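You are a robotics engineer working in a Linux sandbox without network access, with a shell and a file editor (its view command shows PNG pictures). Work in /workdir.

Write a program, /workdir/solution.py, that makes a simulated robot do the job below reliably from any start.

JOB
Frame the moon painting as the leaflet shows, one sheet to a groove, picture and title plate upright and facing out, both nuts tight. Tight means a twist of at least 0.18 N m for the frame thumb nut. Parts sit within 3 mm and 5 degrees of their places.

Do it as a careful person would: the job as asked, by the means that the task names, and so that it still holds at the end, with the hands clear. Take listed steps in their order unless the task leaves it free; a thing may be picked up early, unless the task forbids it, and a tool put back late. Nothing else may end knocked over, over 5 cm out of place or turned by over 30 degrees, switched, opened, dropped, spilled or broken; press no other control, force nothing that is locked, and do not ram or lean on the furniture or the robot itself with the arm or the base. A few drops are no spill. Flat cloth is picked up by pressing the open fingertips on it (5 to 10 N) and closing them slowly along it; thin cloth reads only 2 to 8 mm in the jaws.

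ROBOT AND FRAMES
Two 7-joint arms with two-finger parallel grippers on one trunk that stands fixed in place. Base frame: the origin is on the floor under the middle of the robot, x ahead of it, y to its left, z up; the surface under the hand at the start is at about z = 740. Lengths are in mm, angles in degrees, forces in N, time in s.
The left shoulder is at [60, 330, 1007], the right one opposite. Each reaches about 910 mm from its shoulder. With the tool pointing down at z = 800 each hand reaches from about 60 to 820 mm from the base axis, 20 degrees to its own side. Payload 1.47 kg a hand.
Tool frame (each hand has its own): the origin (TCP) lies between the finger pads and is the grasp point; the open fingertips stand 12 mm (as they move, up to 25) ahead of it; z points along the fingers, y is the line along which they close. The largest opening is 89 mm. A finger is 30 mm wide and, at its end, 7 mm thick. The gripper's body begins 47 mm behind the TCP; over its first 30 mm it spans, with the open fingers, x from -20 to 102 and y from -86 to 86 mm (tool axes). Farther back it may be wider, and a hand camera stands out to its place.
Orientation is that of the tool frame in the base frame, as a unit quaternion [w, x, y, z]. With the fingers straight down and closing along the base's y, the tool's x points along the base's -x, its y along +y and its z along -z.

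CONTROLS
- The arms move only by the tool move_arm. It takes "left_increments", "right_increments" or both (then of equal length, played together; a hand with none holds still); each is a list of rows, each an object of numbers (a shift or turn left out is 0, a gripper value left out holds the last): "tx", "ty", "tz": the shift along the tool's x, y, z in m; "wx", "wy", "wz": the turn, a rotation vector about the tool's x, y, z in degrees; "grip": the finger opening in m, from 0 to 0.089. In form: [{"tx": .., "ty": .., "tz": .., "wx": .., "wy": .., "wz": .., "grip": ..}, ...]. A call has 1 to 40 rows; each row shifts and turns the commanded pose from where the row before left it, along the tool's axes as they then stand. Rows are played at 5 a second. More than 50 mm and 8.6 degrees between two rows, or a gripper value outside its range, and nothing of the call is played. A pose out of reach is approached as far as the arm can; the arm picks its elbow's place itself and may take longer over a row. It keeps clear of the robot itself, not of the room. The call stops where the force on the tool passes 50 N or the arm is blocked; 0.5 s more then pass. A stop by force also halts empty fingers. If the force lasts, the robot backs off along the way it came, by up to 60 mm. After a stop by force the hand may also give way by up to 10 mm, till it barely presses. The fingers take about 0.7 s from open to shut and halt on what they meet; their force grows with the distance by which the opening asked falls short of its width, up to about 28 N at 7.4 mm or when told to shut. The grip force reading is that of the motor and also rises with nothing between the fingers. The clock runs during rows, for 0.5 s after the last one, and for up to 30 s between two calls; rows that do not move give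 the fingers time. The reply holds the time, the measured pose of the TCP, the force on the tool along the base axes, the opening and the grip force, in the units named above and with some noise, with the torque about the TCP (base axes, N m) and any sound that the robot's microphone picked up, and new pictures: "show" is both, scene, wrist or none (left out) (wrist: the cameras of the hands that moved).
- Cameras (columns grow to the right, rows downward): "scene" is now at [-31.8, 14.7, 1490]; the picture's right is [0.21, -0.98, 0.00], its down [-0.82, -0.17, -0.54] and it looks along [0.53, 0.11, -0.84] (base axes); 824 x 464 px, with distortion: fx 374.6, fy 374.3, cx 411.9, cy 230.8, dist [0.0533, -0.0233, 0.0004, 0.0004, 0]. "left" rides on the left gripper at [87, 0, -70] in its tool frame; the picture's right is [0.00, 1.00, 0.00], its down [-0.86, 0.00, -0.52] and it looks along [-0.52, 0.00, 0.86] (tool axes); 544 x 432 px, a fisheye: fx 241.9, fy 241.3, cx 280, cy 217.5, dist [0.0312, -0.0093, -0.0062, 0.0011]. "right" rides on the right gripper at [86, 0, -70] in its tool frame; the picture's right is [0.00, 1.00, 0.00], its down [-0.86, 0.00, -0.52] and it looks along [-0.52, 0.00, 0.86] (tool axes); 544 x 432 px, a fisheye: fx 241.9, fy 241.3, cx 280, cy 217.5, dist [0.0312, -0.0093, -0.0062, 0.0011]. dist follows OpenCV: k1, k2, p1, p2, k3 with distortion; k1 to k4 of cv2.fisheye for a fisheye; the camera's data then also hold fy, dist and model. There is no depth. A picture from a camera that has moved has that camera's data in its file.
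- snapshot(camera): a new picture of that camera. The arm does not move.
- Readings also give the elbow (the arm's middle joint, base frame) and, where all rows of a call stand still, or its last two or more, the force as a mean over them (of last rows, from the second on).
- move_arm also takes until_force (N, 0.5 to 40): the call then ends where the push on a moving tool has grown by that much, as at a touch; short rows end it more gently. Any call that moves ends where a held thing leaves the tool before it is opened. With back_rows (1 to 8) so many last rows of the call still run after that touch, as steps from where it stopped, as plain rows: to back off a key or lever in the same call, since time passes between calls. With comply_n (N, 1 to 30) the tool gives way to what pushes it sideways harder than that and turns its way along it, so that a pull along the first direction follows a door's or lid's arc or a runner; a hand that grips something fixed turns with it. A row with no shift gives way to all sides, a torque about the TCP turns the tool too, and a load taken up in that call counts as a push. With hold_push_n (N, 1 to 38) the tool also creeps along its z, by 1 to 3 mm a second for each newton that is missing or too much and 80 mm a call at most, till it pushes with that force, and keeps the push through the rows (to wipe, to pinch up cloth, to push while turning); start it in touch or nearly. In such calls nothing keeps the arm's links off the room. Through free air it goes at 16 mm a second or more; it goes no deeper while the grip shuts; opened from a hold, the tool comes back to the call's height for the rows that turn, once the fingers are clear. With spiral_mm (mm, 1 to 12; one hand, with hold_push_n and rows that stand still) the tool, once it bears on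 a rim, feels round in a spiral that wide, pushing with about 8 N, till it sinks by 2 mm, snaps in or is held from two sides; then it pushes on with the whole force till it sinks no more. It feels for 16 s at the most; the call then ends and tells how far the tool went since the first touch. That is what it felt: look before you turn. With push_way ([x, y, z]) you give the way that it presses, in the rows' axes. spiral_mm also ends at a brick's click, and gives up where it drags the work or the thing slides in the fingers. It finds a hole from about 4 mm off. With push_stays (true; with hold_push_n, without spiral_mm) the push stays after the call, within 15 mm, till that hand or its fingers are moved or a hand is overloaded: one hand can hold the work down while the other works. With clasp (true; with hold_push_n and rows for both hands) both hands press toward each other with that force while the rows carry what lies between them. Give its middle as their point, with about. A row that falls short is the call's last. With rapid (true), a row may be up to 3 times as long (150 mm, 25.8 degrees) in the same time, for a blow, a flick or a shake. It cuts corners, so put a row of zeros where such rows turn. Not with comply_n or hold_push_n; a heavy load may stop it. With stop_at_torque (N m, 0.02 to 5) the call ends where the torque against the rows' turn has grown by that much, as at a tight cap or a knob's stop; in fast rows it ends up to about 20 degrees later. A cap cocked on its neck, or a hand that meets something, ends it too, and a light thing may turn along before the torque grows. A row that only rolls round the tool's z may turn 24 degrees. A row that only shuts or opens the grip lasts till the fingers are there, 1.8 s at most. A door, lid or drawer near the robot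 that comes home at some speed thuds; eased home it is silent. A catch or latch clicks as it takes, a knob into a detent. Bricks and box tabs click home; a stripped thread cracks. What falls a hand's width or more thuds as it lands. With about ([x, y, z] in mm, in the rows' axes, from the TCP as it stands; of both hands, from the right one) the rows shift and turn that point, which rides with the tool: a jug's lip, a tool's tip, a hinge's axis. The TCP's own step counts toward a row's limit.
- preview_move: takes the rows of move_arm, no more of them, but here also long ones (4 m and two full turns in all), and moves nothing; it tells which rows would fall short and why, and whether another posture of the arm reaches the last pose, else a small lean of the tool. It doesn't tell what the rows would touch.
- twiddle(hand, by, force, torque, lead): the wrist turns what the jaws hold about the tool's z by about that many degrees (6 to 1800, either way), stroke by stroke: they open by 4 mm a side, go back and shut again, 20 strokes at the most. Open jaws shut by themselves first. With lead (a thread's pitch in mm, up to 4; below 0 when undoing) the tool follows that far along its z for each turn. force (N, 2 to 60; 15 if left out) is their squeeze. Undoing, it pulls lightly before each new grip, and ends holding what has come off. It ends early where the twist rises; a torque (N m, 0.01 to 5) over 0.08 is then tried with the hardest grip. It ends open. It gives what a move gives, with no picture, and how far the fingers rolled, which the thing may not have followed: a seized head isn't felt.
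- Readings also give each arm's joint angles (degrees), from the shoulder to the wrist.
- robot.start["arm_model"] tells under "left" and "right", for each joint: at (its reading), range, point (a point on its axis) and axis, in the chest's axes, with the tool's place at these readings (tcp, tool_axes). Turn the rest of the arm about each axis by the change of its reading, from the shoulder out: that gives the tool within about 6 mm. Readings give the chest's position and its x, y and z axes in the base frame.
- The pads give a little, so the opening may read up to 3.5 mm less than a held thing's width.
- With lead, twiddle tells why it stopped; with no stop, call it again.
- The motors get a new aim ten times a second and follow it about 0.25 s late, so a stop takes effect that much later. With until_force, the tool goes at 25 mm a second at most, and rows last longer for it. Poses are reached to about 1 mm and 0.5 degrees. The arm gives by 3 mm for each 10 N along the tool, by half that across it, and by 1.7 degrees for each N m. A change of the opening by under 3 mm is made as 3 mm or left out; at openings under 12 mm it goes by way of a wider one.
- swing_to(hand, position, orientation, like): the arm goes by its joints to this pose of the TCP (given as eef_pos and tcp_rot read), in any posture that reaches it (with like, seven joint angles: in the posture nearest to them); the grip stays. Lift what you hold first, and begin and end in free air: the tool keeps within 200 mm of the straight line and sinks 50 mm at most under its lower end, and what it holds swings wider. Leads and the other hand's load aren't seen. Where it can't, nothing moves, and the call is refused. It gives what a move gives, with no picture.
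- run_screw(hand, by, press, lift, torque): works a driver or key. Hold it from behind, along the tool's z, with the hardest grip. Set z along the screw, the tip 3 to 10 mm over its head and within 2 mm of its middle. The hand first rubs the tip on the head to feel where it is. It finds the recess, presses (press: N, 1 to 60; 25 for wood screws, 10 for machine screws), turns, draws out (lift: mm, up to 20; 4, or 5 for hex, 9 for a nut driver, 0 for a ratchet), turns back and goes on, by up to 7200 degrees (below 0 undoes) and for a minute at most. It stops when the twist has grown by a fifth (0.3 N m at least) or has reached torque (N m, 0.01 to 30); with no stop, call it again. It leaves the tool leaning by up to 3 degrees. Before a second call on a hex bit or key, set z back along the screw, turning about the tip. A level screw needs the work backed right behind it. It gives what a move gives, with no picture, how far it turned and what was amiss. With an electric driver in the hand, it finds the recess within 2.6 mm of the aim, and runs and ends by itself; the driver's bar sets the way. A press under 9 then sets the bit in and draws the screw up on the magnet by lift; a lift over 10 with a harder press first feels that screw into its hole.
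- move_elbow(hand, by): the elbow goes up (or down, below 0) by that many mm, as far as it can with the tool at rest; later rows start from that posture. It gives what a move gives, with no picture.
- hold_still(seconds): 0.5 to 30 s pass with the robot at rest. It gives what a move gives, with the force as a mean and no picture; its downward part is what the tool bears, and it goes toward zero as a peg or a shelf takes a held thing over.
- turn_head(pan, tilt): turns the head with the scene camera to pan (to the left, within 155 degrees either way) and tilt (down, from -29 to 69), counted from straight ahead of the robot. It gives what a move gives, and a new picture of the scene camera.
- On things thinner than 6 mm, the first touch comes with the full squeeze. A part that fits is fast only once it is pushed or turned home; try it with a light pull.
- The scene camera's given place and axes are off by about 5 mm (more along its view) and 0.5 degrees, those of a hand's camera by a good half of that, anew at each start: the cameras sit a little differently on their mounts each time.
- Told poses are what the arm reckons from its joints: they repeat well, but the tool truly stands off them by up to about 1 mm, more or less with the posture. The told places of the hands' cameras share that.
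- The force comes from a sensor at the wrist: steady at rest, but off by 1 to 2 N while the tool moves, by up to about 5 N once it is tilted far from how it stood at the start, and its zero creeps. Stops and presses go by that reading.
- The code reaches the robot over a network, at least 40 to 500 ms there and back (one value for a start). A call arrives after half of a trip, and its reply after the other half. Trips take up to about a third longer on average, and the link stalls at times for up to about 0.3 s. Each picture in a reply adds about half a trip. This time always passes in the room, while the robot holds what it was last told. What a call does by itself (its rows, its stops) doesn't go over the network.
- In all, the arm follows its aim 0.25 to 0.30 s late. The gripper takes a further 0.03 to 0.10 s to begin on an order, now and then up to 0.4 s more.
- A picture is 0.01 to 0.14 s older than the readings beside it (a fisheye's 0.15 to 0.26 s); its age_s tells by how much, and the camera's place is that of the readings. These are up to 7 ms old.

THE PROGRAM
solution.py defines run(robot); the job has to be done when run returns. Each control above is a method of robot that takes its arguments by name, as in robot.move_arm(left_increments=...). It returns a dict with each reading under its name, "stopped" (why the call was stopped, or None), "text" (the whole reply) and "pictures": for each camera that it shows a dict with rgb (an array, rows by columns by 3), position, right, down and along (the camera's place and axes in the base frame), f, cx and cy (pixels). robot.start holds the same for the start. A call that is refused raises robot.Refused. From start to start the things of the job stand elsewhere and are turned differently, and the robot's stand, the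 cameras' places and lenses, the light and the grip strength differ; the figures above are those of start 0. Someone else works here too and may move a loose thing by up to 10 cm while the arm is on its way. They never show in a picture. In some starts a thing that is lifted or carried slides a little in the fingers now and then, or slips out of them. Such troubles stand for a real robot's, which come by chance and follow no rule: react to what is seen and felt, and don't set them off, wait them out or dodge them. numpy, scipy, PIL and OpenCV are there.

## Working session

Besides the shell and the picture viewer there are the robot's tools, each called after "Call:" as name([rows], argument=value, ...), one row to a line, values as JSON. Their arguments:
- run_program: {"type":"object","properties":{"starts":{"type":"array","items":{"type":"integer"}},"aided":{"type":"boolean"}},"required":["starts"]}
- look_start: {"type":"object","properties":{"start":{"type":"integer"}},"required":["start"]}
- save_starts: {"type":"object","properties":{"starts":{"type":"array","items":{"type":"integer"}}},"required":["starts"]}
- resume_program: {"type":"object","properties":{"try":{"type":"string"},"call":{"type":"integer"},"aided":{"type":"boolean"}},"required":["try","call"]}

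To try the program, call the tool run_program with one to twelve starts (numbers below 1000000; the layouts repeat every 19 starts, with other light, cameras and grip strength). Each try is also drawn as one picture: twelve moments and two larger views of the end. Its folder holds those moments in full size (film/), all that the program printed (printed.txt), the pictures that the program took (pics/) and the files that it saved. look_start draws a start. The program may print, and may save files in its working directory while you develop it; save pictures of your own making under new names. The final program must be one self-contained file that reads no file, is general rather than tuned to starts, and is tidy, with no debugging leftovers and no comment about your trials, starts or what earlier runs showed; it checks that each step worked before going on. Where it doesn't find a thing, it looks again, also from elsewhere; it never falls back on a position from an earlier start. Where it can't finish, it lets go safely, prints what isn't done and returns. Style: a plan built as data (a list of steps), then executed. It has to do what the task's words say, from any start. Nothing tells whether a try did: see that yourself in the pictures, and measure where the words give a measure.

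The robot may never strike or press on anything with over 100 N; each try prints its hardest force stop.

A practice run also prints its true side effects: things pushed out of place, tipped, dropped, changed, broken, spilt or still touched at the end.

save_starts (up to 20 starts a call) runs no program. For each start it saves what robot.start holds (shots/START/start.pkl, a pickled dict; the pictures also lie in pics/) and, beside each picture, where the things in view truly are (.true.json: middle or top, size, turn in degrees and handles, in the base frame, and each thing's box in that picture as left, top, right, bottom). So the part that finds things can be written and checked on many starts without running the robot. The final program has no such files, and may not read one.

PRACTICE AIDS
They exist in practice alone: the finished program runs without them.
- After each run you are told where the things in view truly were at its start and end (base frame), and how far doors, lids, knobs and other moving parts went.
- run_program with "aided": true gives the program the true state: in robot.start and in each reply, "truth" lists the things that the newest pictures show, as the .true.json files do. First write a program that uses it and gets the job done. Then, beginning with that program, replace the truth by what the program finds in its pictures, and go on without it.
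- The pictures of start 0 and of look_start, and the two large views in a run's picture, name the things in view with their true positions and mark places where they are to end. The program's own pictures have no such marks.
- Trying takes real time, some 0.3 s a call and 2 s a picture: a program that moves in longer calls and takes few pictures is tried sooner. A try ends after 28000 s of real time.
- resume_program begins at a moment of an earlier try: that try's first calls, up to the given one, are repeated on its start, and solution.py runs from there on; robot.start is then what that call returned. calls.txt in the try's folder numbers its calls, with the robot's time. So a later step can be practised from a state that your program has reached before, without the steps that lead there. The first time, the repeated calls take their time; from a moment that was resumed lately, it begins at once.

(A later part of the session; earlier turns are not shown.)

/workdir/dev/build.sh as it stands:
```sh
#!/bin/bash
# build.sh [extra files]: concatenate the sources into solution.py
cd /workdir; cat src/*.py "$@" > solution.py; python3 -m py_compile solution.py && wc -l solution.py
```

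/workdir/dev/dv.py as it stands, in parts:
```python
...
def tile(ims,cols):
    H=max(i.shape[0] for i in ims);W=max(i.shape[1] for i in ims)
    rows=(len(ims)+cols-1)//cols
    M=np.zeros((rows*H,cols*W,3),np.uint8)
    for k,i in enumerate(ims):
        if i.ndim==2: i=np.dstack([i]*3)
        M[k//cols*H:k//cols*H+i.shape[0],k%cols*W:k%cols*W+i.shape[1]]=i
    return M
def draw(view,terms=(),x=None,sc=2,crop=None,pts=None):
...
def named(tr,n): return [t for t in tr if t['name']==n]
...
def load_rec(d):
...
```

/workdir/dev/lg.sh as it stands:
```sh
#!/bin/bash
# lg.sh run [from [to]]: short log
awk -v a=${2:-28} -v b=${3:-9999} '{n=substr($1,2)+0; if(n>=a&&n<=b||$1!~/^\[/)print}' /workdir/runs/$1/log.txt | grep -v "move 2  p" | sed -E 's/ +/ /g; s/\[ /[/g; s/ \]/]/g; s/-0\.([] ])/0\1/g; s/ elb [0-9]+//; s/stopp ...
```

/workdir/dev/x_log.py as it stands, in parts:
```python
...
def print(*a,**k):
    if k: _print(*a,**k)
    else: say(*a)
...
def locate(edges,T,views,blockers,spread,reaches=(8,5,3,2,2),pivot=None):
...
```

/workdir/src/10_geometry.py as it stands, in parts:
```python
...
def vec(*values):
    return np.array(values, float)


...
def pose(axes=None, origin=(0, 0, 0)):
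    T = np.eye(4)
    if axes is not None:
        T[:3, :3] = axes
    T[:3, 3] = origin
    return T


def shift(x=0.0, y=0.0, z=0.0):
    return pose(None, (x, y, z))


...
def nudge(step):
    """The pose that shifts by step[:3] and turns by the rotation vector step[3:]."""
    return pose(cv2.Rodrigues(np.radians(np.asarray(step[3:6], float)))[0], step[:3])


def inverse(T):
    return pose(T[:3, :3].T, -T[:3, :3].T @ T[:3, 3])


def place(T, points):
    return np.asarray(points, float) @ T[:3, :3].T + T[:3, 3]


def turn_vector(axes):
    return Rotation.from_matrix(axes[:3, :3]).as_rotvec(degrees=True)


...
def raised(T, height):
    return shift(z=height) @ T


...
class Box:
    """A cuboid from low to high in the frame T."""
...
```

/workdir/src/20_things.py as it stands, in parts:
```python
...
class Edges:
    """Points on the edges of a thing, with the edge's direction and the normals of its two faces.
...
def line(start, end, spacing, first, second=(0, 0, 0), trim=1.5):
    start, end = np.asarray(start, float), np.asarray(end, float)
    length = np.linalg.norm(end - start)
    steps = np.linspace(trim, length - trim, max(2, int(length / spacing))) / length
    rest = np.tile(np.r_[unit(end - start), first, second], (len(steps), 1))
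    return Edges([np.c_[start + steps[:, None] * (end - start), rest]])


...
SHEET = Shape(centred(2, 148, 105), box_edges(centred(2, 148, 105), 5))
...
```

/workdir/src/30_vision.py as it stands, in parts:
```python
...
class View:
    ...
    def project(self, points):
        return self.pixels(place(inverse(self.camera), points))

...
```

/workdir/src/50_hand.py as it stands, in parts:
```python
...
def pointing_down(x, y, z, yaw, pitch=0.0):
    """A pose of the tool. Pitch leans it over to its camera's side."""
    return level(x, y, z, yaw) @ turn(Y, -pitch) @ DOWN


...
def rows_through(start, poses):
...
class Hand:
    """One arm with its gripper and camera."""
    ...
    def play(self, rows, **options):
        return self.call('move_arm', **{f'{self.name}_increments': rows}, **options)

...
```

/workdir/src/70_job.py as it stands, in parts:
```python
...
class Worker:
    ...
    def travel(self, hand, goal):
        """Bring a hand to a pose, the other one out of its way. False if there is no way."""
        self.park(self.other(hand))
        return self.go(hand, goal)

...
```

```bash
cd /workdir && dev/lg.sh 027_start9 163 175 | grep -v "foot/\|held"; cat > dev/x_steps.py <<'EOF'


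np.set_printoptions(precision=1,suppress=True,linewidth=200)
def run(robot):
    L=open('log.txt','w')
    h=Hand(robot,'right')
    T=pointing_down(527,51,1030,-91,-15)
    h.travel(T,[Box((-2000,-2000,0),(2000,2000,900))])
    A=[T]
    def rep(tag):
        print(tag,(h.pose-A[0])[:3,3],turn_vector(h.pose@inverse(A[0])).round(2).tolist(),file=L)
    def go(poses,tag,**k):
        h.play(rows_through(A[0],poses),**k);A[0]=poses[-1];rep(tag)
    def rot(T,v): return shift(*T[:3,3])@nudge(np.r_[0,0,0,v])@pose(T[:3,:3])
    rep('arrive')
    for i in range(8): go([rot(A[0],(0.15,0,0))],'rx')
    for i in range(8): go([raised(rot(A[0],(-0.15,0,0)),-z) for z in (2,4,6)],'rx+down')
    go([raised(A[0],48)],'up')
    for i in range(6): go([raised(rot(A[0],(0,0.15,0)),-z) for z in (3,6,9)],'ry+down')
    go([raised(A[0],48)],'up')
    for v in ((2,0,0),(0,2,0),(0,0,3),(-2,0,0),(0,0,-3),(0,0,6)):
        B=rot(A[0],(0.2,-0.2,0));go([raised(rot(B,v),8),raised(B,4),B],'wiggle %s'%(v,))
    go([raised(A[0],-z) for z in range(3,31,3)],'slow',until_force=4)
    go([raised(A[0],-z) for z in range(3,31,3)],'slow',until_force=4)
    for i in range(4):
        go([raised(A[0],40),raised(rot(A[0],(0.3,0,0)),20),rot(A[0],(0.3,0,0))],'big')
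EOF
dev/build.sh dev/x_steps.py
```

```text
x -1.5 2.3 2.0 2.0 1.9 2.1 1.8 1.9
x -1.0 . 1.6 2.0 2.0 2.1 1.9 1.8
x -0.5 . 1.7 1.8 1.7 1.7 1.7 1.8
x 0.0 1.4 . 1.5 1.4 1.4 1.5 1.5
x 0.5 . 1.3 1.3 1.3 1.5 1.2 1.3
x 1.0 . 1.3 1.3 1.3 1.1 . 1.2
x 1.5 . . 1.0 0.9 1.1 1.1 1.1
[163] t283 l move 40 until_=3.5 p [533.3 219.7 999.5] F [0. -0.3 0.5] T [0.07, 0.04, -0.01] op 35.9 row 9: TOUCH 
[164] t295 l move 3 hold_p=6 spiral=2.5 p [533.1 222. 919.4] F [0.3 -0.5 -0.4] T [0.07, 0.05, -0.01] op 35.9 
[165] t299 l move 17 until_=3.5 p [533.1 221.3 877.6] F [0.1 -0.2 0.5] T [0.08, 0.05, 0.02] op 35.9 row 16: TOUCH 
[166] t300 l move 3 until_=10 p [533.3 220.9 877.4] F [0. -0.5 0.3] T [0.06, 0.03, 0.31] op 35.9 row 3: TOUCH 
[173] t312 l move 40 until_=3.5 p [533. 220.9 999.2] F [0.3 -0.3 0.3] T [0.09, 0.03, 0.0] op 35.9 row 9: TOUCH 
[174] t323 l move 3 hold_p=6 spiral=2.5 p [533.2 222. 919.] F [0.2 -0.9 -0.5] T [0.05, 0.05, 0.0] op 35.9 
[175] t327 l move 17 until_=3.5 p [532.5 221.6 872.9] F [0.5 -1.1 0.1] T [0.03, 0.07, 0.02] op 35.9 row 17: TOUCH 
1611 solution.py
```

Call:
run_program(starts=[9], aided=true)

```text
start 9: the program ran to its end; ended at 47 s after 38 calls; force stops 0; side effects: none; picture: runs/028_start9/film.png
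truly, at the start (base frame, mm): frame foot middle [520.0, 135.0, 829.0], turned -93.0 degrees; grooved frame side middle [396.0, 353.0, 808.0], turned 33.0 degrees; grooved frame side middle [614.0, 14.0, 808.0], turned -39.0 degrees; backing board middle [560.0, 424.0, 808.0], turned -93.0 degrees; moon painting middle [434.0, -151.0, 808.0], turned -93.0 degrees; window mount middle [460.0, 428.0, 808.0], turned -93.0 degrees; acrylic pane middle [540.0, -156.0, 808.0], turned -93.0 degrees; frame top rail middle [405.0, 140.0, 759.0], turned -93.0 degrees; title plate middle [367.0, -48.0, 767.0], turned -93.0 degrees; frame thumb nut middle [471.0, 289.0, 759.0], turned 88.0 degrees; frame thumb nut middle [325.0, -22.0, 759.0], turned 128.0 degrees; picture frame board middle [490.0, 137.0, 757.0], turned -93.0 degrees
truly, at the end (base frame, mm): frame foot middle [520.0, 135.0, 829.0], turned -93.0 degrees; grooved frame side middle [396.0, 353.0, 808.0], turned 33.0 degrees; grooved frame side middle [614.0, 14.0, 808.0], turned -39.0 degrees; backing board middle [560.0, 424.0, 808.0], turned -93.0 degrees; moon painting middle [434.0, -151.0, 808.0], turned -93.0 degrees; window mount middle [460.0, 428.0, 808.0], turned -93.0 degrees; acrylic pane middle [540.0, -156.0, 808.0], turned -93.0 degrees; frame top rail middle [405.0, 140.0, 759.0], turned -93.0 degrees; title plate middle [367.0, -48.0, 767.0], turned -93.0 degrees; frame thumb nut middle [471.0, 289.0, 759.0], turned 88.0 degrees; frame thumb nut middle [325.0, -22.0, 759.0], turned 128.0 degrees; picture frame board middle [490.0, 137.0, 757.0], turned -93.0 degrees; picture frame leaflet middle [832.0, 175.0, 873.0], turned -76.0 degrees
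```

```bash
cd /workdir && cat runs/028_start9/log.txt | cut -c1-150; grep -m1 -o "the force on the tool changed.*" runs/023_start3/calls.txt | cut -c1-300; tail -3 runs/023_start3/calls.txt | cut -c1-300
```

```text
arrive [-0.5  0.3 -0.6] [-0.14, 0.22, -0.03]
rx [ 0.1 -0.4 -0.1] [-0.27, 0.21, 0.05]
rx [ 0.1 -0.5 -0.2] [0.15, 0.29, -0.02]
rx [ 0.1 -0.3 -0.1] [-0.0, 0.29, -0.02]
rx [ 0.1 -0.3 -0.1] [-0.15, 0.29, -0.02]
rx [ 0.1 -0.5 -0.2] [-0.22, 0.21, -0.03]
rx [-0.1 -0.5 -0.1] [0.2, -0.2, -0.01]
rx [-0.1 -0.5 -0.2] [-0.12, -0.21, 0.07]
rx [-0.1 -0.5 -0.2] [-0.27, -0.21, 0.07]
rx+down [ 0.2 -0.7  0.1] [-0.11, -0.2, -0.01]
rx+down [ 0.2 -0.4  0.1] [0.04, -0.2, -0.01]
rx+down [ 0.1 -0.1  0.2] [0.19, -0.2, -0.01]
rx+down [ 0.2  0.2 -0.2] [-0.07, 0.21, -0.03]
rx+down [ 0.3  0.2 -0.3] [-0.0, 0.29, -0.02]
rx+down [ 0.9 -0.4  0.4] [0.23, 0.21, -0.03]
rx+down [ 0.1 -0.1  0.2] [-0.11, 0.21, 0.05]
rx+down [0. 0. 0.] [-0.12, 0.21, 0.05]
up [-0.3  0.   1.4] [0.03, 0.05, 0.03]
ry+down [0.1 0.1 0.2] [0.04, 0.06, 0.05]
ry+down [0.1 0.1 0.8] [0.04, -0.09, 0.05]
ry+down [-0.2 -0.4  0.9] [-0.12, 0.1, -0.07]
ry+down [-0.6 -0.1  0.7] [-0.12, -0.05, -0.07]
ry+down [ 0.2 -0.3  0. ] [-0.12, -0.2, -0.07]
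ry+down [-0.7 -0.4  0.3] [-0.12, -0.35, -0.07]
up [-0.8  0.2  0.8] [0.12, -0.11, -0.04]
wiggle (2, 0, 0) [-0.8 -0.3  0.5] [0.33, -0.14, -0.16]
wiggle (0, 2, 0) [-0.5 -0.2  0.4] [0.21, -0.0, -0.33]
wiggle (0, 0, 3) [-0.8 -0.6 -0.1] [0.01, 0.15, -0.01]
wiggle (-2, 0, 0) [-1.   0.   0.3] [0.05, -0.23, 0.08]
wiggle (0, 0, -3) [-0.6 -0.2  0.4] [-0.15, -0.01, -0.08]
wiggle (0, 0, 6) [-0.6 -0.3  0.3] [0.06, 0.28, -0.15]
slow [-0.1 -0.1 -0.2] [-0.02, 0.36, -0.14]
slow [-0.4  0.5  0. ] [-0.02, 0.36, -0.14]
big [-0.8  0.5 -0.2] [0.17, -0.0, 0.05]
big [0.  0.4 0.3] [-0.13, 0.02, -0.11]
big [-0.4  0.4  0.1] [-0.19, -0.06, -0.12]
big [-0.1  0.4  0.5] [0.17, 0.24, 0.01]
186 373.3 s move_arm
187 373.5 s preview_move
188 380.0 s move_arm
```

```bash
cd /workdir && cat > /tmp/a.py <<'EOF'
exec(open('/workdir/dev/dv.py').read())
def corners(shape):
    e=Edges()
    for a,b in itertools.product((1,-1),repeat=2):
        c=vec(0,a*shape.high[1],b*shape.high[2])
        e+=line(c-X,c+X,0.3,a*Y,b*Z,trim=0.7)
    return e
C=corners(SHEET);ims=[]
for run in ('023','026_start3','026_start9'):
    R=load_rec(run);V=R['V'];seen=set()
    for r in R['rec']:
        if r['who']!='sight_held' or r['name']!='SHEET' or r['views'][0] in seen: continue
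        v=V[r['views'][0]];seen.add(v.n);T=r['R']
        t=min(v.truth,key=lambda t:np.linalg.norm(T[:3,3]-t['centre']))
        f=[q for q in R['rec'] if q['name']=='FOOT' and q['views']==[v.n]]
        fe=(f[-1]['R']@shift(z=77))[1,3]-named(v.truth,'frame foot')[0]['centre'][1] if f else 0
        T2,fit=locate(C,T,[v],[],(0.01,3,0.01,.01,.01,.01),(6,4,2,2),T)
        print(run,v.n,t['name'][:7],'before %.1f after %.1f'%(T[1,3]-t['centre'][1]-fe,T2[1,3]-t['centre'][1]-fe),'sup %.2f n %d'%(fit.support,fit.count),'pts',np.unique(fit.terms[0].points[:,1:].round(),axis=0).tolist())
        if len(ims)<40:
            p=v.project(place(T2,fit.terms[0].points)).reshape(-1,2);p=p[p[:,1].argmin()]
            ims.append(draw(v,fit.terms,fit.x,sc=5,crop=(int(p[0])-14,int(p[1])-14,int(p[0])+14,int(p[1])+22)))
cv2.imwrite('/tmp/a.png',tile(ims,10))
EOF
python3 /tmp/a.py
```

```text
023 27 backing before 0.8 after -0.5 sup 0.50 n 12 pts [[-74.0, 52.0], [74.0, -52.0]]
023 28 backing before 1.6 after 1.5 sup 0.50 n 12 pts [[-74.0, 52.0], [74.0, -52.0]]
023 29 backing before 2.2 after 2.5 sup 0.50 n 12 pts [[-74.0, 52.0], [74.0, -52.0]]
023 30 backing before 2.4 after 4.6 sup 0.57 n 12 pts [[-74.0, 52.0], [74.0, -52.0]]
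023 31 backing before 2.0 after 3.5 sup 0.51 n 12 pts [[-74.0, 52.0], [74.0, -52.0]]
026_start3 26 backing before 1.1 after -0.5 sup 0.50 n 12 pts [[-74.0, 52.0], [74.0, -52.0]]
026_start3 27 backing before 1.6 after 2.7 sup 0.51 n 12 pts [[-74.0, 52.0], [74.0, -52.0]]
026_start3 28 backing before 2.0 after 3.0 sup 0.54 n 12 pts [[-74.0, 52.0], [74.0, -52.0]]
026_start3 29 backing before 3.1 after 4.6 sup 0.55 n 12 pts [[-74.0, 52.0], [74.0, -52.0]]
026_start3 30 backing before 2.0 after 4.3 sup 0.60 n 12 pts [[-74.0, 52.0], [74.0, -52.0]]
026_start3 31 backing before 2.4 after 3.8 sup 0.53 n 12 pts [[-74.0, 52.0], [74.0, -52.0]]
026_start3 32 backing before 2.2 after -0.2 sup 0.50 n 12 pts [[-74.0, 52.0], [74.0, -52.0]]
026_start9 26 backing before 0.1 after -0.7 sup 1.00 n 12 pts [[-74.0, -52.0], [74.0, 52.0]]
026_start9 28 backing before -0.1 after -0.8 sup 1.00 n 12 pts [[-74.0, -52.0], [74.0, 52.0]]
026_start9 34 moon pa before -0.8 after 0.1 sup 1.00 n 6 pts [[-74.0, 52.0]]
026_start9 36 moon pa before 0.1 after 0.6 sup 1.00 n 6 pts [[-74.0, 52.0]]
026_start9 42 window  before -0.5 after -0.1 sup 1.00 n 12 pts [[-74.0, -52.0], [74.0, 52.0]]
026_start9 48 acrylic before 0.4 after -0.1 sup 1.00 n 6 pts [[-74.0, 52.0]]
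026_start9 50 acrylic before 1.6 after 1.7 sup 1.00 n 6 pts [[-74.0, 52.0]]
026_start9 52 acrylic before 0.1 after 0.9 sup 1.00 n 6 pts [[-74.0, 52.0]]
026_start9 54 acrylic before 1.7 after 2.0 sup 1.00 n 6 pts [[-74.0, 52.0]]
026_start9 56 acrylic before 2.4 after 1.1 sup 1.00 n 6 pts [[-74.0, 52.0]]
026_start9 58 acrylic before 4.5 after 4.7 sup 1.00 n 6 pts [[-74.0, 52.0]]
026_start9 60 acrylic before 5.5 after 5.1 sup 1.00 n 6 pts [[-74.0, 52.0]]
026_start9 62 acrylic before 9.6 after 9.6 sup 0.00 n 6 pts [[-74.0, 52.0]]
026_start9 64 acrylic before 1.6 after 0.7 sup 1.00 n 6 pts [[-74.0, 52.0]]
026_start9 66 acrylic before 5.7 after 5.7 sup 0.00 n 6 pts [[-74.0, 52.0]]
026_start9 68 acrylic before 5.5 after 5.5 sup 0.00 n 6 pts [[-74.0, 52.0]]
```

View /tmp/a.png

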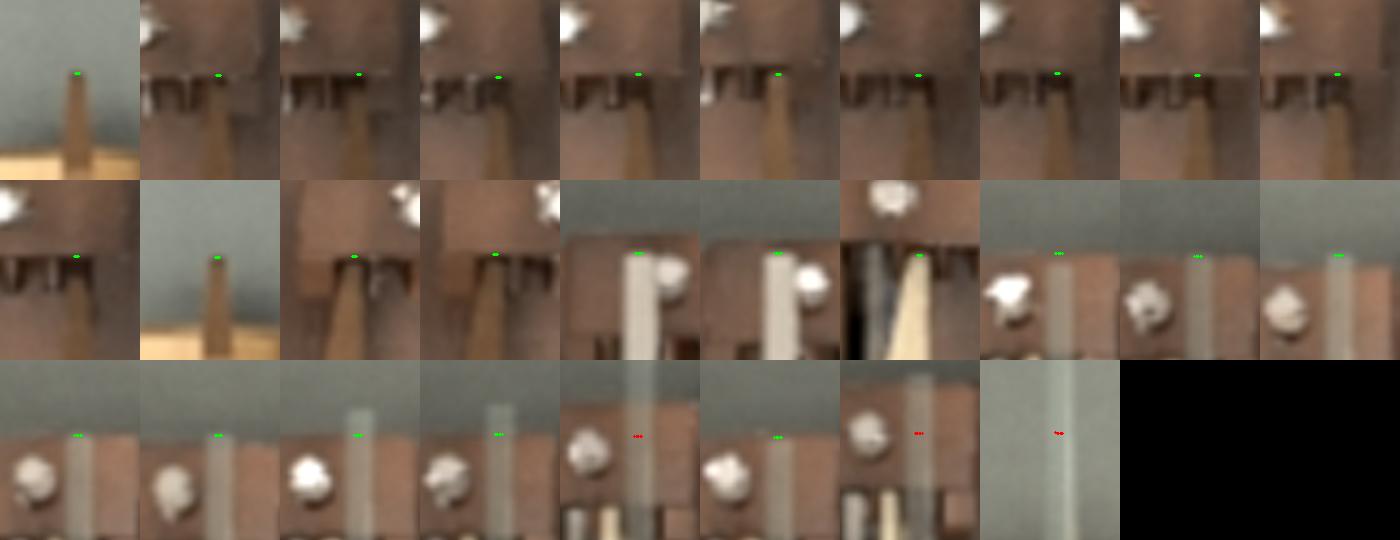

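```bash
cd /workdir && ls src dev && wc -l src/* && cat src/00_head* src/10_geometry* src/20_things*
```

```text
dev:
build.sh
cal1.pkl
cal1.py
cal2.py
dv.py
e1.py
e2.py
e3.py
e4.py
fing.py
geo.py
lg.sh
lib0.py
mont.py
t_board.py
t_cal.py
t_cal2.py
t_col.py
t_leaf.py
t_maps.py
t_model.py
t_parts.py
t_plan.py
t_search.py
x_log.py
x_noise.py
x_phys.py
x_phys2.py
x_phys3.py
x_probe.py
x_steps.py
x_survey.py
xlib.py

src:
00_head.py
10_geometry.py
20_things.py
25_gripper.py
30_vision.py
35_board.py
40_search.py
45_parts.py
50_hand.py
55_grasps.py
60_scene.py
70_job.py
80_steps.py
90_plan.py
    9 src/00_head.py
  163 src/10_geometry.py
  123 src/20_things.py
   31 src/25_gripper.py
  153 src/30_vision.py
   53 src/35_board.py
  104 src/40_search.py
   66 src/45_parts.py
  201 src/50_hand.py
   69 src/55_grasps.py
  135 src/60_scene.py
  312 src/70_job.py
  137 src/80_steps.py
   29 src/90_plan.py
 1585 total
"""Frame the moon painting as the leaflet shows."""

import itertools

import cv2
import numpy as np
from scipy import ndimage
from scipy.spatial.transform import Rotation

# ---------------------------------------------------------------- geometry
# Lengths are in mm and angles in degrees. A pose is a 4 x 4 matrix.

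X, Y, Z = np.eye(3)


def vec(*values):
    return np.array(values, float)


def unit(v):
    return v / (np.linalg.norm(v, axis=-1, keepdims=True) + 1e-12)


def pose(axes=None, origin=(0, 0, 0)):
    T = np.eye(4)
    if axes is not None:
        T[:3, :3] = axes
    T[:3, 3] = origin
    return T


def shift(x=0.0, y=0.0, z=0.0):
    return pose(None, (x, y, z))


def turn(axis, degrees):
    return pose(cv2.Rodrigues(np.radians(degrees) * np.asarray(axis, float))[0])


def nudge(step):
    """The pose that shifts by step[:3] and turns by the rotation vector step[3:]."""
    return pose(cv2.Rodrigues(np.radians(np.asarray(step[3:6], float)))[0], step[:3])


def inverse(T):
    return pose(T[:3, :3].T, -T[:3, :3].T @ T[:3, 3])


def place(T, points):
    return np.asarray(points, float) @ T[:3, :3].T + T[:3, 3]


def turn_vector(axes):
    return Rotation.from_matrix(axes[:3, :3]).as_rotvec(degrees=True)


def quaternion(T):
    return np.roll(Rotation.from_matrix(T[:3, :3]).as_quat(), 1).tolist()


def distance(S, T):
    return float(np.linalg.norm(S[:3, 3] - T[:3, 3]))


def offset(S, T):
    """The distance as seen from above."""
    return float(np.linalg.norm(S[:2, 3] - T[:2, 3]))


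def angle(S, T):
    return float(np.linalg.norm(turn_vector(S[:3, :3].T @ T[:3, :3])))


def wrap(degrees):
    return (degrees + 180) % 360 - 180


def heading(v):
    return np.degrees(np.arctan2(v[..., 1], v[..., 0]))


def tilt(T):
    return np.degrees(np.arccos(np.clip(T[..., 2, 2], -1, 1)))


def level(x, y, z, yaw):
    return shift(x, y, z) @ turn(Z, yaw)


def levelled(T, z=None):
    return level(T[0, 3], T[1, 3], T[2, 3] if z is None else z, heading(T[:3, 0]))


def raised(T, height):
    return shift(z=height) @ T


def ramp(values, none, full):
    return np.clip((values - none) / (full - none), 0, 1)


def grid(*axes):
    return np.stack(np.meshgrid(*axes, indexing='ij'), -1).astype(float)


class Box:
    """A cuboid from low to high in the frame T."""

    def __init__(self, low, high, T=None):
        self.low, self.high = np.minimum(low, high).astype(float), np.maximum(low, high).astype(float)
        self.T = np.eye(4) if T is None else T

    @property
    def middle(self):
        return self.T @ shift(*(self.low + self.high) / 2)

    @property
    def half(self):
        return (self.high - self.low) / 2

    def at(self, T):
        return Box(self.low, self.high, T @ self.T)

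    def grown(self, margin):
        return Box(self.low - margin, self.high + margin, self.T)

    def local(self, points):
        return (points - self.T[:3, 3]) @ self.T[:3, :3]

    def gap(self, points):
        """Distance of each point from the box, below zero inside it."""
        q = self.local(points)
        d = np.maximum(self.low - q, q - self.high)
        return np.linalg.norm(np.maximum(d, 0), axis=-1) + np.minimum(d.max(-1), 0)

    def hides(self, eye, points, slack=1.5):
        """Whether the box lies between the eye and each point."""
        start = self.local(eye)
        ray = self.local(points) - start
        ray = np.where(np.abs(ray) < 1e-9, 1e-9, ray)
        a, b = (self.low - start) / ray, (self.high - start) / ray
        enter, leave = np.minimum(a, b).max(-1), np.maximum(a, b).min(-1)
        return (enter < leave) & (leave > 0) & (enter < 1 - slack / np.linalg.norm(ray, axis=-1))

    def skin(self, spacing):
        """Points all over the box's faces."""
        counts = np.maximum(2, np.ceil((self.high - self.low) / spacing).astype(int) + 1)
        points = grid(*[np.linspace(a, b, n) for a, b, n in zip(self.low, self.high, counts)]).reshape(-1, 3)
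        outer = (np.isclose(points, self.low) | np.isclose(points, self.high)).any(1)
        return place(self.T, points[outer])


def clearance(poses, boxes, obstacles, enough=30.0):
    """For each pose, the least gap between the boxes that ride on it and the obstacles."""
    gaps = np.full(len(poses), enough)
    mine, my_half = np.asarray(poses)[:, None] @ [box.middle for box in boxes], np.array([box.half for box in boxes])
    theirs, their_half = np.array([box.middle for box in obstacles]), np.array([box.half for box in obstacles])
    my_span = (np.abs(mine[..., :3, :3]) * my_half[:, None]).sum(-1)
    their_span = (np.abs(theirs[:, :3, :3]) * their_half[:, None]).sum(-1)
    apart = np.abs(mine[:, :, None, :3, 3] - theirs[:, :3, 3]) - my_span[:, :, None] - their_span
    i, j, k = np.nonzero(apart.max(-1) < enough)
    a, b = mine[i, j, :3, :3].transpose(0, 2, 1), theirs[k, :3, :3].transpose(0, 2, 1)
    across = np.cross(a[:, :, None], b[:, None]).reshape(-1, 9, 3)
    across = np.where(np.linalg.norm(across, axis=2, keepdims=True) > 1e-3, unit(across), Z)
    ways = np.concatenate([a, b, across], 1)
    gap = (np.abs(ways @ (mine[i, j, :3, 3] - theirs[k, :3, 3])[..., None])
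           - np.abs(ways @ a.transpose(0, 2, 1)) @ my_half[j, :, None]
           - np.abs(ways @ b.transpose(0, 2, 1)) @ their_half[k, :, None])
    np.minimum.at(gaps, i, gap.max((1, 2), initial=-np.inf))
    return gaps


# ---------------------------------------------------------------- edge models

class Edges:
    """Points on the edges of a thing, with the edge's direction and the normals of its two faces.

    A point with two normals counts where it lies on the outline, one with a single normal (a rim,
    a mark) wherever its face is seen.
    """

    def __init__(self, rows=()):
        self.rows = np.vstack([np.zeros((0, 12)), *rows])
        self.points = self.rows[:, :3]

    def __add__(self, other):
        return Edges([self.rows, other.rows])

    def at(self, T):
        rows = (self.rows.reshape(-1, 3) @ T[:3, :3].T).reshape(-1, 12)
        rows[:, :3] += T[:3, 3]
        return Edges([rows])

    def where(self, test):
        return Edges([self.rows[test(*self.points.T)]])

    def seen_from(self, eye):
        points, along, first, second = np.split(self.rows, 4, axis=1)
        sight = unit(eye - points)
        a, b = (first * sight).sum(1), (second * sight).sum(1)
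        keep = np.where(second.any(1), (a > 0) != (b > 0), a > 0.2)
        return points[keep], along[keep]


def line(start, end, spacing, first, second=(0, 0, 0), trim=1.5):
    start, end = np.asarray(start, float), np.asarray(end, float)
    length = np.linalg.norm(end - start)
    steps = np.linspace(trim, length - trim, max(2, int(length / spacing))) / length
    rest = np.tile(np.r_[unit(end - start), first, second], (len(steps), 1))
    return Edges([np.c_[start + steps[:, None] * (end - start), rest]])


def rim(x, y, z, half_x, half_y, spacing):
    corners = [vec(x + a * half_x, y + b * half_y, z) for a, b in ((-1, -1), (1, -1), (1, 1), (-1, 1))]
    return sum((line(corners[i - 1], corners[i], spacing, Z) for i in range(4)), Edges())


def circle(x, y, z, radius, count, outline=False):
    """A level circle: a mark on a face, or with outline the edge of a cylinder's end."""
    angles = np.linspace(0, 2 * np.pi, count, endpoint=False)
    out = np.c_[np.cos(angles), np.sin(angles), 0 * angles]
    return Edges([np.c_[vec(x, y, z) + radius * out, np.cross(Z, out), np.tile(Z, (count, 1)), out * outline]])


def post(x, y, low, high, radius, spacing):
    """The outline of an upright cylinder."""
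    out = [turn(Z, yaw)[:3, 0] for yaw in range(0, 360, 15)]
    feet = [vec(x, y, 0) + radius * unit(out[i - 1] + out[i]) for i in range(len(out))]
    return sum((line(foot + low * Z, foot + high * Z, spacing, out[i - 1], out[i]) for i, foot in enumerate(feet)), Edges())


def both_ends(edges):
    """The edges of a thing's top, and the same at its bottom."""
    return edges + edges.at(np.diag([1, 1, -1, 1]))


def box_edges(box, spacing):
    edges, ends = Edges(), (box.low, box.high)
    for i in range(3):
        j, k = (i + 1) % 3, (i + 2) % 3
        if box.high[i] - box.low[i] < 4:
            continue
        for a, b in itertools.product((0, 1), repeat=2):
            start, end = box.low.copy(), box.high.copy()
            start[j] = end[j] = ends[a][j]
            start[k] = end[k] = ends[b][k]
            edges += line(start, end, spacing, np.eye(3)[j] * (2 * a - 1), np.eye(3)[k] * (2 * b - 1))
    return edges.at(box.T)


class Shape(Box):
    """A kind of thing: its box, the edges that pictures show of it, and a few points on its outline."""

    def __init__(self, box, edges, outline=None):
        super().__init__(box.low, box.high, box.T)
        self.edges, self.outline = edges, outline or box_edges(box, box.half.sum() / 5)


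def centred(*size):
    return Box(-vec(*size) / 2, vec(*size) / 2)


# ---------------------------------------------------------------- the things of the job
# The board's frame lies in the middle of its top, x away from the robot and z up. The foot's and the
# leaflet's lie on their bases, with the same axes. The other parts have theirs in their middles.

TABLE_HEIGHT = 740.0
BOARD = Shape(Box((-160, -400, -12), (160, 400, 0)), rim(0, 0, 0, 160, 400, 12))
SHEET_STANDS = ((60, 290), (-45, -290), (-45, 290), (60, -290))
PLATE_STAND, STAND_FLOOR = (-115, -190), 4.0
FIXTURES = ([Box((x - 13, y - 52, 0), (x + 13, y + 52, 12)) for x, y in SHEET_STANDS]
            + [Box((-12, -27, 0), (12, 27, 11), shift(*PLATE_STAND))]
            + [Box((102, y - 3, 0), (108, y + 3, 22)) for y in (170, -170)])
LEAFLET = Shape(Box((0, -210, 0), (3, 210, 297), turn(Y, 27)), None)

FOOT_ON_BOARD, FOOT_TOP = shift(30), 21.5
FRAME_X, ROD_Y, ROD_TOP, POCKET_Y = 8.0, 83.8, 153.0, 81.8
SLOT_X, FLOOR = -32.1, 16.0                         # pockets and slot have their floor at the same height
GROOVES = (9.75, 3.25, -3.25, -9.75)                # from the back of the frame to its front
FOOT = Shape(Box((-45, -110, 0), (45, 110, FOOT_TOP)),
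             rim(0, 0, FOOT_TOP, 44.85, 109.9, 4) + rim(SLOT_X, 0, FOOT_TOP, 1.75, 31.25, 4).where(lambda x, y, z: abs(y) < 31))
FRAME_EDGES = FOOT.edges + post(FRAME_X, ROD_Y, 80, ROD_TOP, 2.5, 4) + post(FRAME_X, -ROD_Y, 80, ROD_TOP, 2.5, 4)
RODS = [Box((FRAME_X - 3, y - 3, FLOOR), (FRAME_X + 3, y + 3, ROD_TOP)) for y in (ROD_Y, -ROD_Y)]

# A side has its grooves toward +x and their mouths at +z. The sheets and the plate face toward -x.
SIDE = Shape(centred(25, 36, 112), both_ends(circle(-2, 0, 56, 3.5, 16))
             + box_edges(centred(25, 36, 112), 3).where(lambda x, y, z: (x < 12) | (abs(y) > 13)))
SHEET = Shape(centred(2, 148, 105), box_edges(centred(2, 148, 105), 5))
RAIL = Shape(centred(40, 196, 14),
             both_ends(rim(0, 0, 7, 19.5, 97.6, 4) + circle(0, ROD_Y, 7, 2.9, 16) + circle(0, -ROD_Y, 7, 2.9, 16)))
NUT = Shape(centred(26, 26, 14), both_ends(circle(0, 0, 7, 12.6, 32) + circle(0, 0, 7, 2.45, 12)),
            both_ends(circle(0, 0, 7, 13, 14, outline=True)))
PLATE = Shape(centred(2, 60, 22), box_edges(centred(2, 60, 22), 2))
```

```bash
cd /workdir && cat src/25_gripper* src/30_vision*
```

```text
# ---------------------------------------------------------------- the gripper

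GRIPPER_BODY = [Box((-31, -56, -150), (31, 56, -47)),           # the housing
                Box((-59, -20, -140), (-25, 20, -76)),          # the cable's plug
                Box((25, -24, -115), (111, 24, -62)),           # the camera
                Box((-50, -50, -205), (50, 50, -110)),          # the wrist
                Box((-105, -105, -300), (105, 105, -205))]      # wherever the forearm may join it


def tip_reach(opening):
    """How far the fingertips stand ahead of the TCP."""
    return float(np.interp(opening, (0, 20, 36, 50, 70, 89), (24.2, 25.2, 24.8, 23.0, 18.7, 12.6)))


def finger_boxes(opening):
    """Boxes round both fingers and their links, in the tool's frame."""
    half, tip = opening / 2, tip_reach(opening)
    knuckle = min(half + 52, 87)
    boxes = []
    for side in (1, -1):
        boxes.append(Box((-15, side * half, tip - 44), (15, side * (half + 7.5), tip)))
        boxes.append(Box((-9, side * half, tip - 44), (9, side * (half + 14), tip - 9)))
        boxes.append(Box((-12, side * half, -47), (12, side * (half + 27), tip - 33)))
        boxes.append(Box((-12, side * min(half, 22), -77), (12, side * knuckle, -30)))
    return boxes


def gripper_boxes(opening):
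    return GRIPPER_BODY + finger_boxes(opening)


# ---------------------------------------------------------------- pictures and the edge fit

class View:
    """A picture with its camera. For a hand's camera, tool is the hand's pose and mount the camera's on it."""

    def __init__(self, picture, mount=None, opening=None):
        self.picture = picture
        axes = np.array([picture['right'], picture['down'], picture['along']], float).T
        self.told = pose(Rotation.from_matrix(axes).as_matrix(), picture['position'])
        self.mount, self.opening = mount, opening
        self.tool = None if mount is None else self.told @ inverse(mount.told)
        self.rgb = np.ascontiguousarray(picture['rgb'], np.uint8)
        self.lab = cv2.cvtColor(self.rgb.astype(np.float32) / 255, cv2.COLOR_RGB2Lab)
        self.valid = self.clear_pixels()
        self.blockers = [] if mount is None else [box.at(self.tool) for box in finger_boxes(opening)]

    @property
    def camera(self):
        return self.told if self.mount is None else self.told @ self.mount.error

    @property
    def eye(self):
        return self.camera[:3, 3]

    def clear_pixels(self):
        """The pixels that show the room: inside the lens's circle and not on the gripper's body."""
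        height, width = self.rgb.shape[:2]
        v, u = np.mgrid[:height, :width]
        clear = (u > 2) & (v > 2) & (u < width - 3) & (v < height - 3)
        if self.mount is not None:
            clear &= np.hypot(u - self.picture['cx'], v - self.picture['cy']) < 1.08 * self.picture['f']
            clear &= v < self.picture['cy'] + 0.58 * self.picture['f']
        return clear.astype(np.uint8)

    def pixels(self, q):
        """Where points given in the camera's frame lie in the picture."""
        p, k = self.picture, self.picture['dist']
        if p['model'] == 'fisheye':
            r = np.hypot(q[..., 0], q[..., 1]) + 1e-9
            theta = np.minimum(np.arctan2(r, q[..., 2]), 1.45)
            t = theta * theta
            scale = theta * (1 + t * (k[0] + t * (k[1] + t * (k[2] + t * k[3])))) / r
            x, y = q[..., 0] * scale, q[..., 1] * scale
        else:
            depth = np.maximum(q[..., 2], 1.0)
            a, b = np.clip(q[..., 0] / depth, -1.6, 1.6), np.clip(q[..., 1] / depth, -1.2, 1.2)
            t = a * a + b * b
            scale = 1 + t * (k[0] + t * (k[1] + t * k[4]))
            x = a * scale + 2 * k[2] * a * b + k[3] * (t + 2 * a * a)
            y = b * scale + k[2] * (t + 2 * b * b) + 2 * k[3] * a * b
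        return np.stack([p['f'] * x + p['cx'], p['fy'] * y + p['cy']], -1)

    def project(self, points):
        return self.pixels(place(inverse(self.camera), points))

    def without(self, boxes):
        """A mask of the pixels that show neither the fingers nor any of the boxes."""
        clear = self.valid.copy()
        for box in (*self.blockers, *boxes):
            outline = self.project(box.grown(1).skin(max(8.0, box.half.max() / 4)))
            cv2.fillConvexPoly(clear, cv2.convexHull(outline.round().astype(np.int32)), 0)
        return clear

    def shows(self, points, blockers=()):
        """Which of the points lie in plain view."""
        seen = sample(self.valid, self.project(points), cv2.INTER_NEAREST) > 0
        for box in (*self.blockers, *blockers):
            seen &= ~box.hides(self.eye, points)
        return seen


class Mount:
    """Where a hand's camera is told to sit on the tool, and by how much it is found to be off."""

    def __init__(self, tool, picture):
        self.told = inverse(tool) @ View(picture).told
        self.error = np.eye(4)


def sample(image, pixels, method=cv2.INTER_LINEAR):
    """The image's values at any array of pixel positions, zero outside it."""
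    shape, width = pixels.shape[:-1], 1024
    flat = pixels.reshape(-1, 2).astype(np.float32)
    padded = np.vstack([flat, np.zeros((width - len(flat) % width, 2), np.float32)])
    values = cv2.remap(image, padded.reshape(-1, width, 2), None, method)
    return values.reshape(-1, *image.shape[2:])[:len(flat)].reshape(shape + image.shape[2:])


class Term:
    """Edges to be matched in one view. where(x) is the thing's pose in the camera's frame for the unknowns x."""

    def __init__(self, view, edges, where, blockers=(), weight=1.0, colour=(1.0, 2.0, 1.5), least=1.0):
        self.view, self.edges, self.where, self.blockers = view, edges, where, blockers
        self.weight, self.colour, self.least = weight, np.float32(colour), least
        self.points = self.normals = self.found = self.strength = None

    def match(self, x, reach):
        """Look for the picture's edge across each model edge, up to reach pixels away."""
        view, T = self.view, self.where(x)
        points, along = self.edges.seen_from(inverse(T)[:3, 3])
        keep = view.shows(place(view.camera @ T, points), self.blockers)
        self.points, along = points[keep], along[keep]
        centres = view.pixels(place(T, self.points))
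        along = unit(view.pixels(place(T, self.points + 0.2 * along)) - centres)
        self.normals = along[:, ::-1] * (1, -1)
        steps = np.arange(-reach - 1.0, reach + 1.01, 0.5)
        spots = centres[:, None] + steps[:, None] * self.normals[:, None]
        profile = sum(sample(view.lab, spots + d * along[:, None]) for d in (-1.5, -0.5, 0.5, 1.5)) / 4
        slope = np.linalg.norm((profile[:, 3:] - profile[:, :-3]) * self.colour, axis=2) / 1.5
        slope = np.concatenate([slope[:, :1], (slope[:, 1:] + slope[:, :-1]) / 2, slope[:, -1:]], 1)
        steps = steps[1:-1]
        peak = (slope[:, 1:-1] >= slope[:, :-2]) & (slope[:, 1:-1] > slope[:, 2:])
        merit = peak * np.minimum(slope[:, 1:-1], 8 + 0.2 * slope[:, 1:-1]) / (1 + (steps[1:-1] / reach) ** 2)
        best, rows = merit.argmax(1) + 1, np.arange(len(centres))
        before, at, after = (slope[rows, best + d] for d in (-1, 0, 1))
        offset = steps[best] + 0.25 * np.clip((before - after) / np.minimum(before - 2 * at + after, -1e-6), -1, 1)
        self.found = centres + offset[:, None] * self.normals
        self.strength = np.clip((at - self.least) / (3 * self.least), 0, 1) * (merit.max(1, initial=0) > 0)

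    def misses(self, x):
        return ((self.view.pixels(place(self.where(x), self.points)) - self.found) * self.normals).sum(1)


class Fit:
    """The unknowns x that lay the terms' edges on those of the pictures. spread is their likely size."""

    def __init__(self, terms, spread, reaches=(8, 5, 3, 2, 2)):
        spread = np.asarray(spread, float)
        self.terms, self.x = terms, np.zeros(len(spread))
        for reach in reaches:
            for term in terms:
                term.match(self.x, reach)
            slopes = np.vstack([self.slopes(term) for term in terms])
            trust = np.concatenate([term.strength * term.weight for term in terms])
            misses, start = np.concatenate([term.misses(self.x) for term in terms]), self.x
            for scale in (0.6 * reach, 0.35 * reach, 0.25 * reach, 0.25 * reach):
                weights = trust / (1 + ((misses + slopes @ (self.x - start)) / scale) ** 2) ** 2 / (1 + scale) ** 2
                normal = slopes.T @ (slopes * weights[:, None]) + np.diag(spread ** -2.0)
                self.x = start - np.linalg.solve(normal, slopes.T @ (weights * misses) + start / spread ** 2)
        self.doubt = np.sqrt(np.diag(np.linalg.inv(normal)))
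        self.hits = [term.strength * (np.abs(term.misses(self.x)) < 0.9) for term in terms]
        self.count = sum(len(hits) for hits in self.hits)
        self.support = float(sum(hits.sum() for hits in self.hits) / max(self.count, 1))

    def slopes(self, term):
        base, T = term.misses(self.x), term.where(self.x)
        slopes = np.zeros((len(base), len(self.x)))
        for i, step in enumerate(np.eye(len(self.x)) * 0.01):
            if not np.array_equal(term.where(self.x + step), T):
                slopes[:, i] = (term.misses(self.x + step) - base) / 0.01
        return slopes
```

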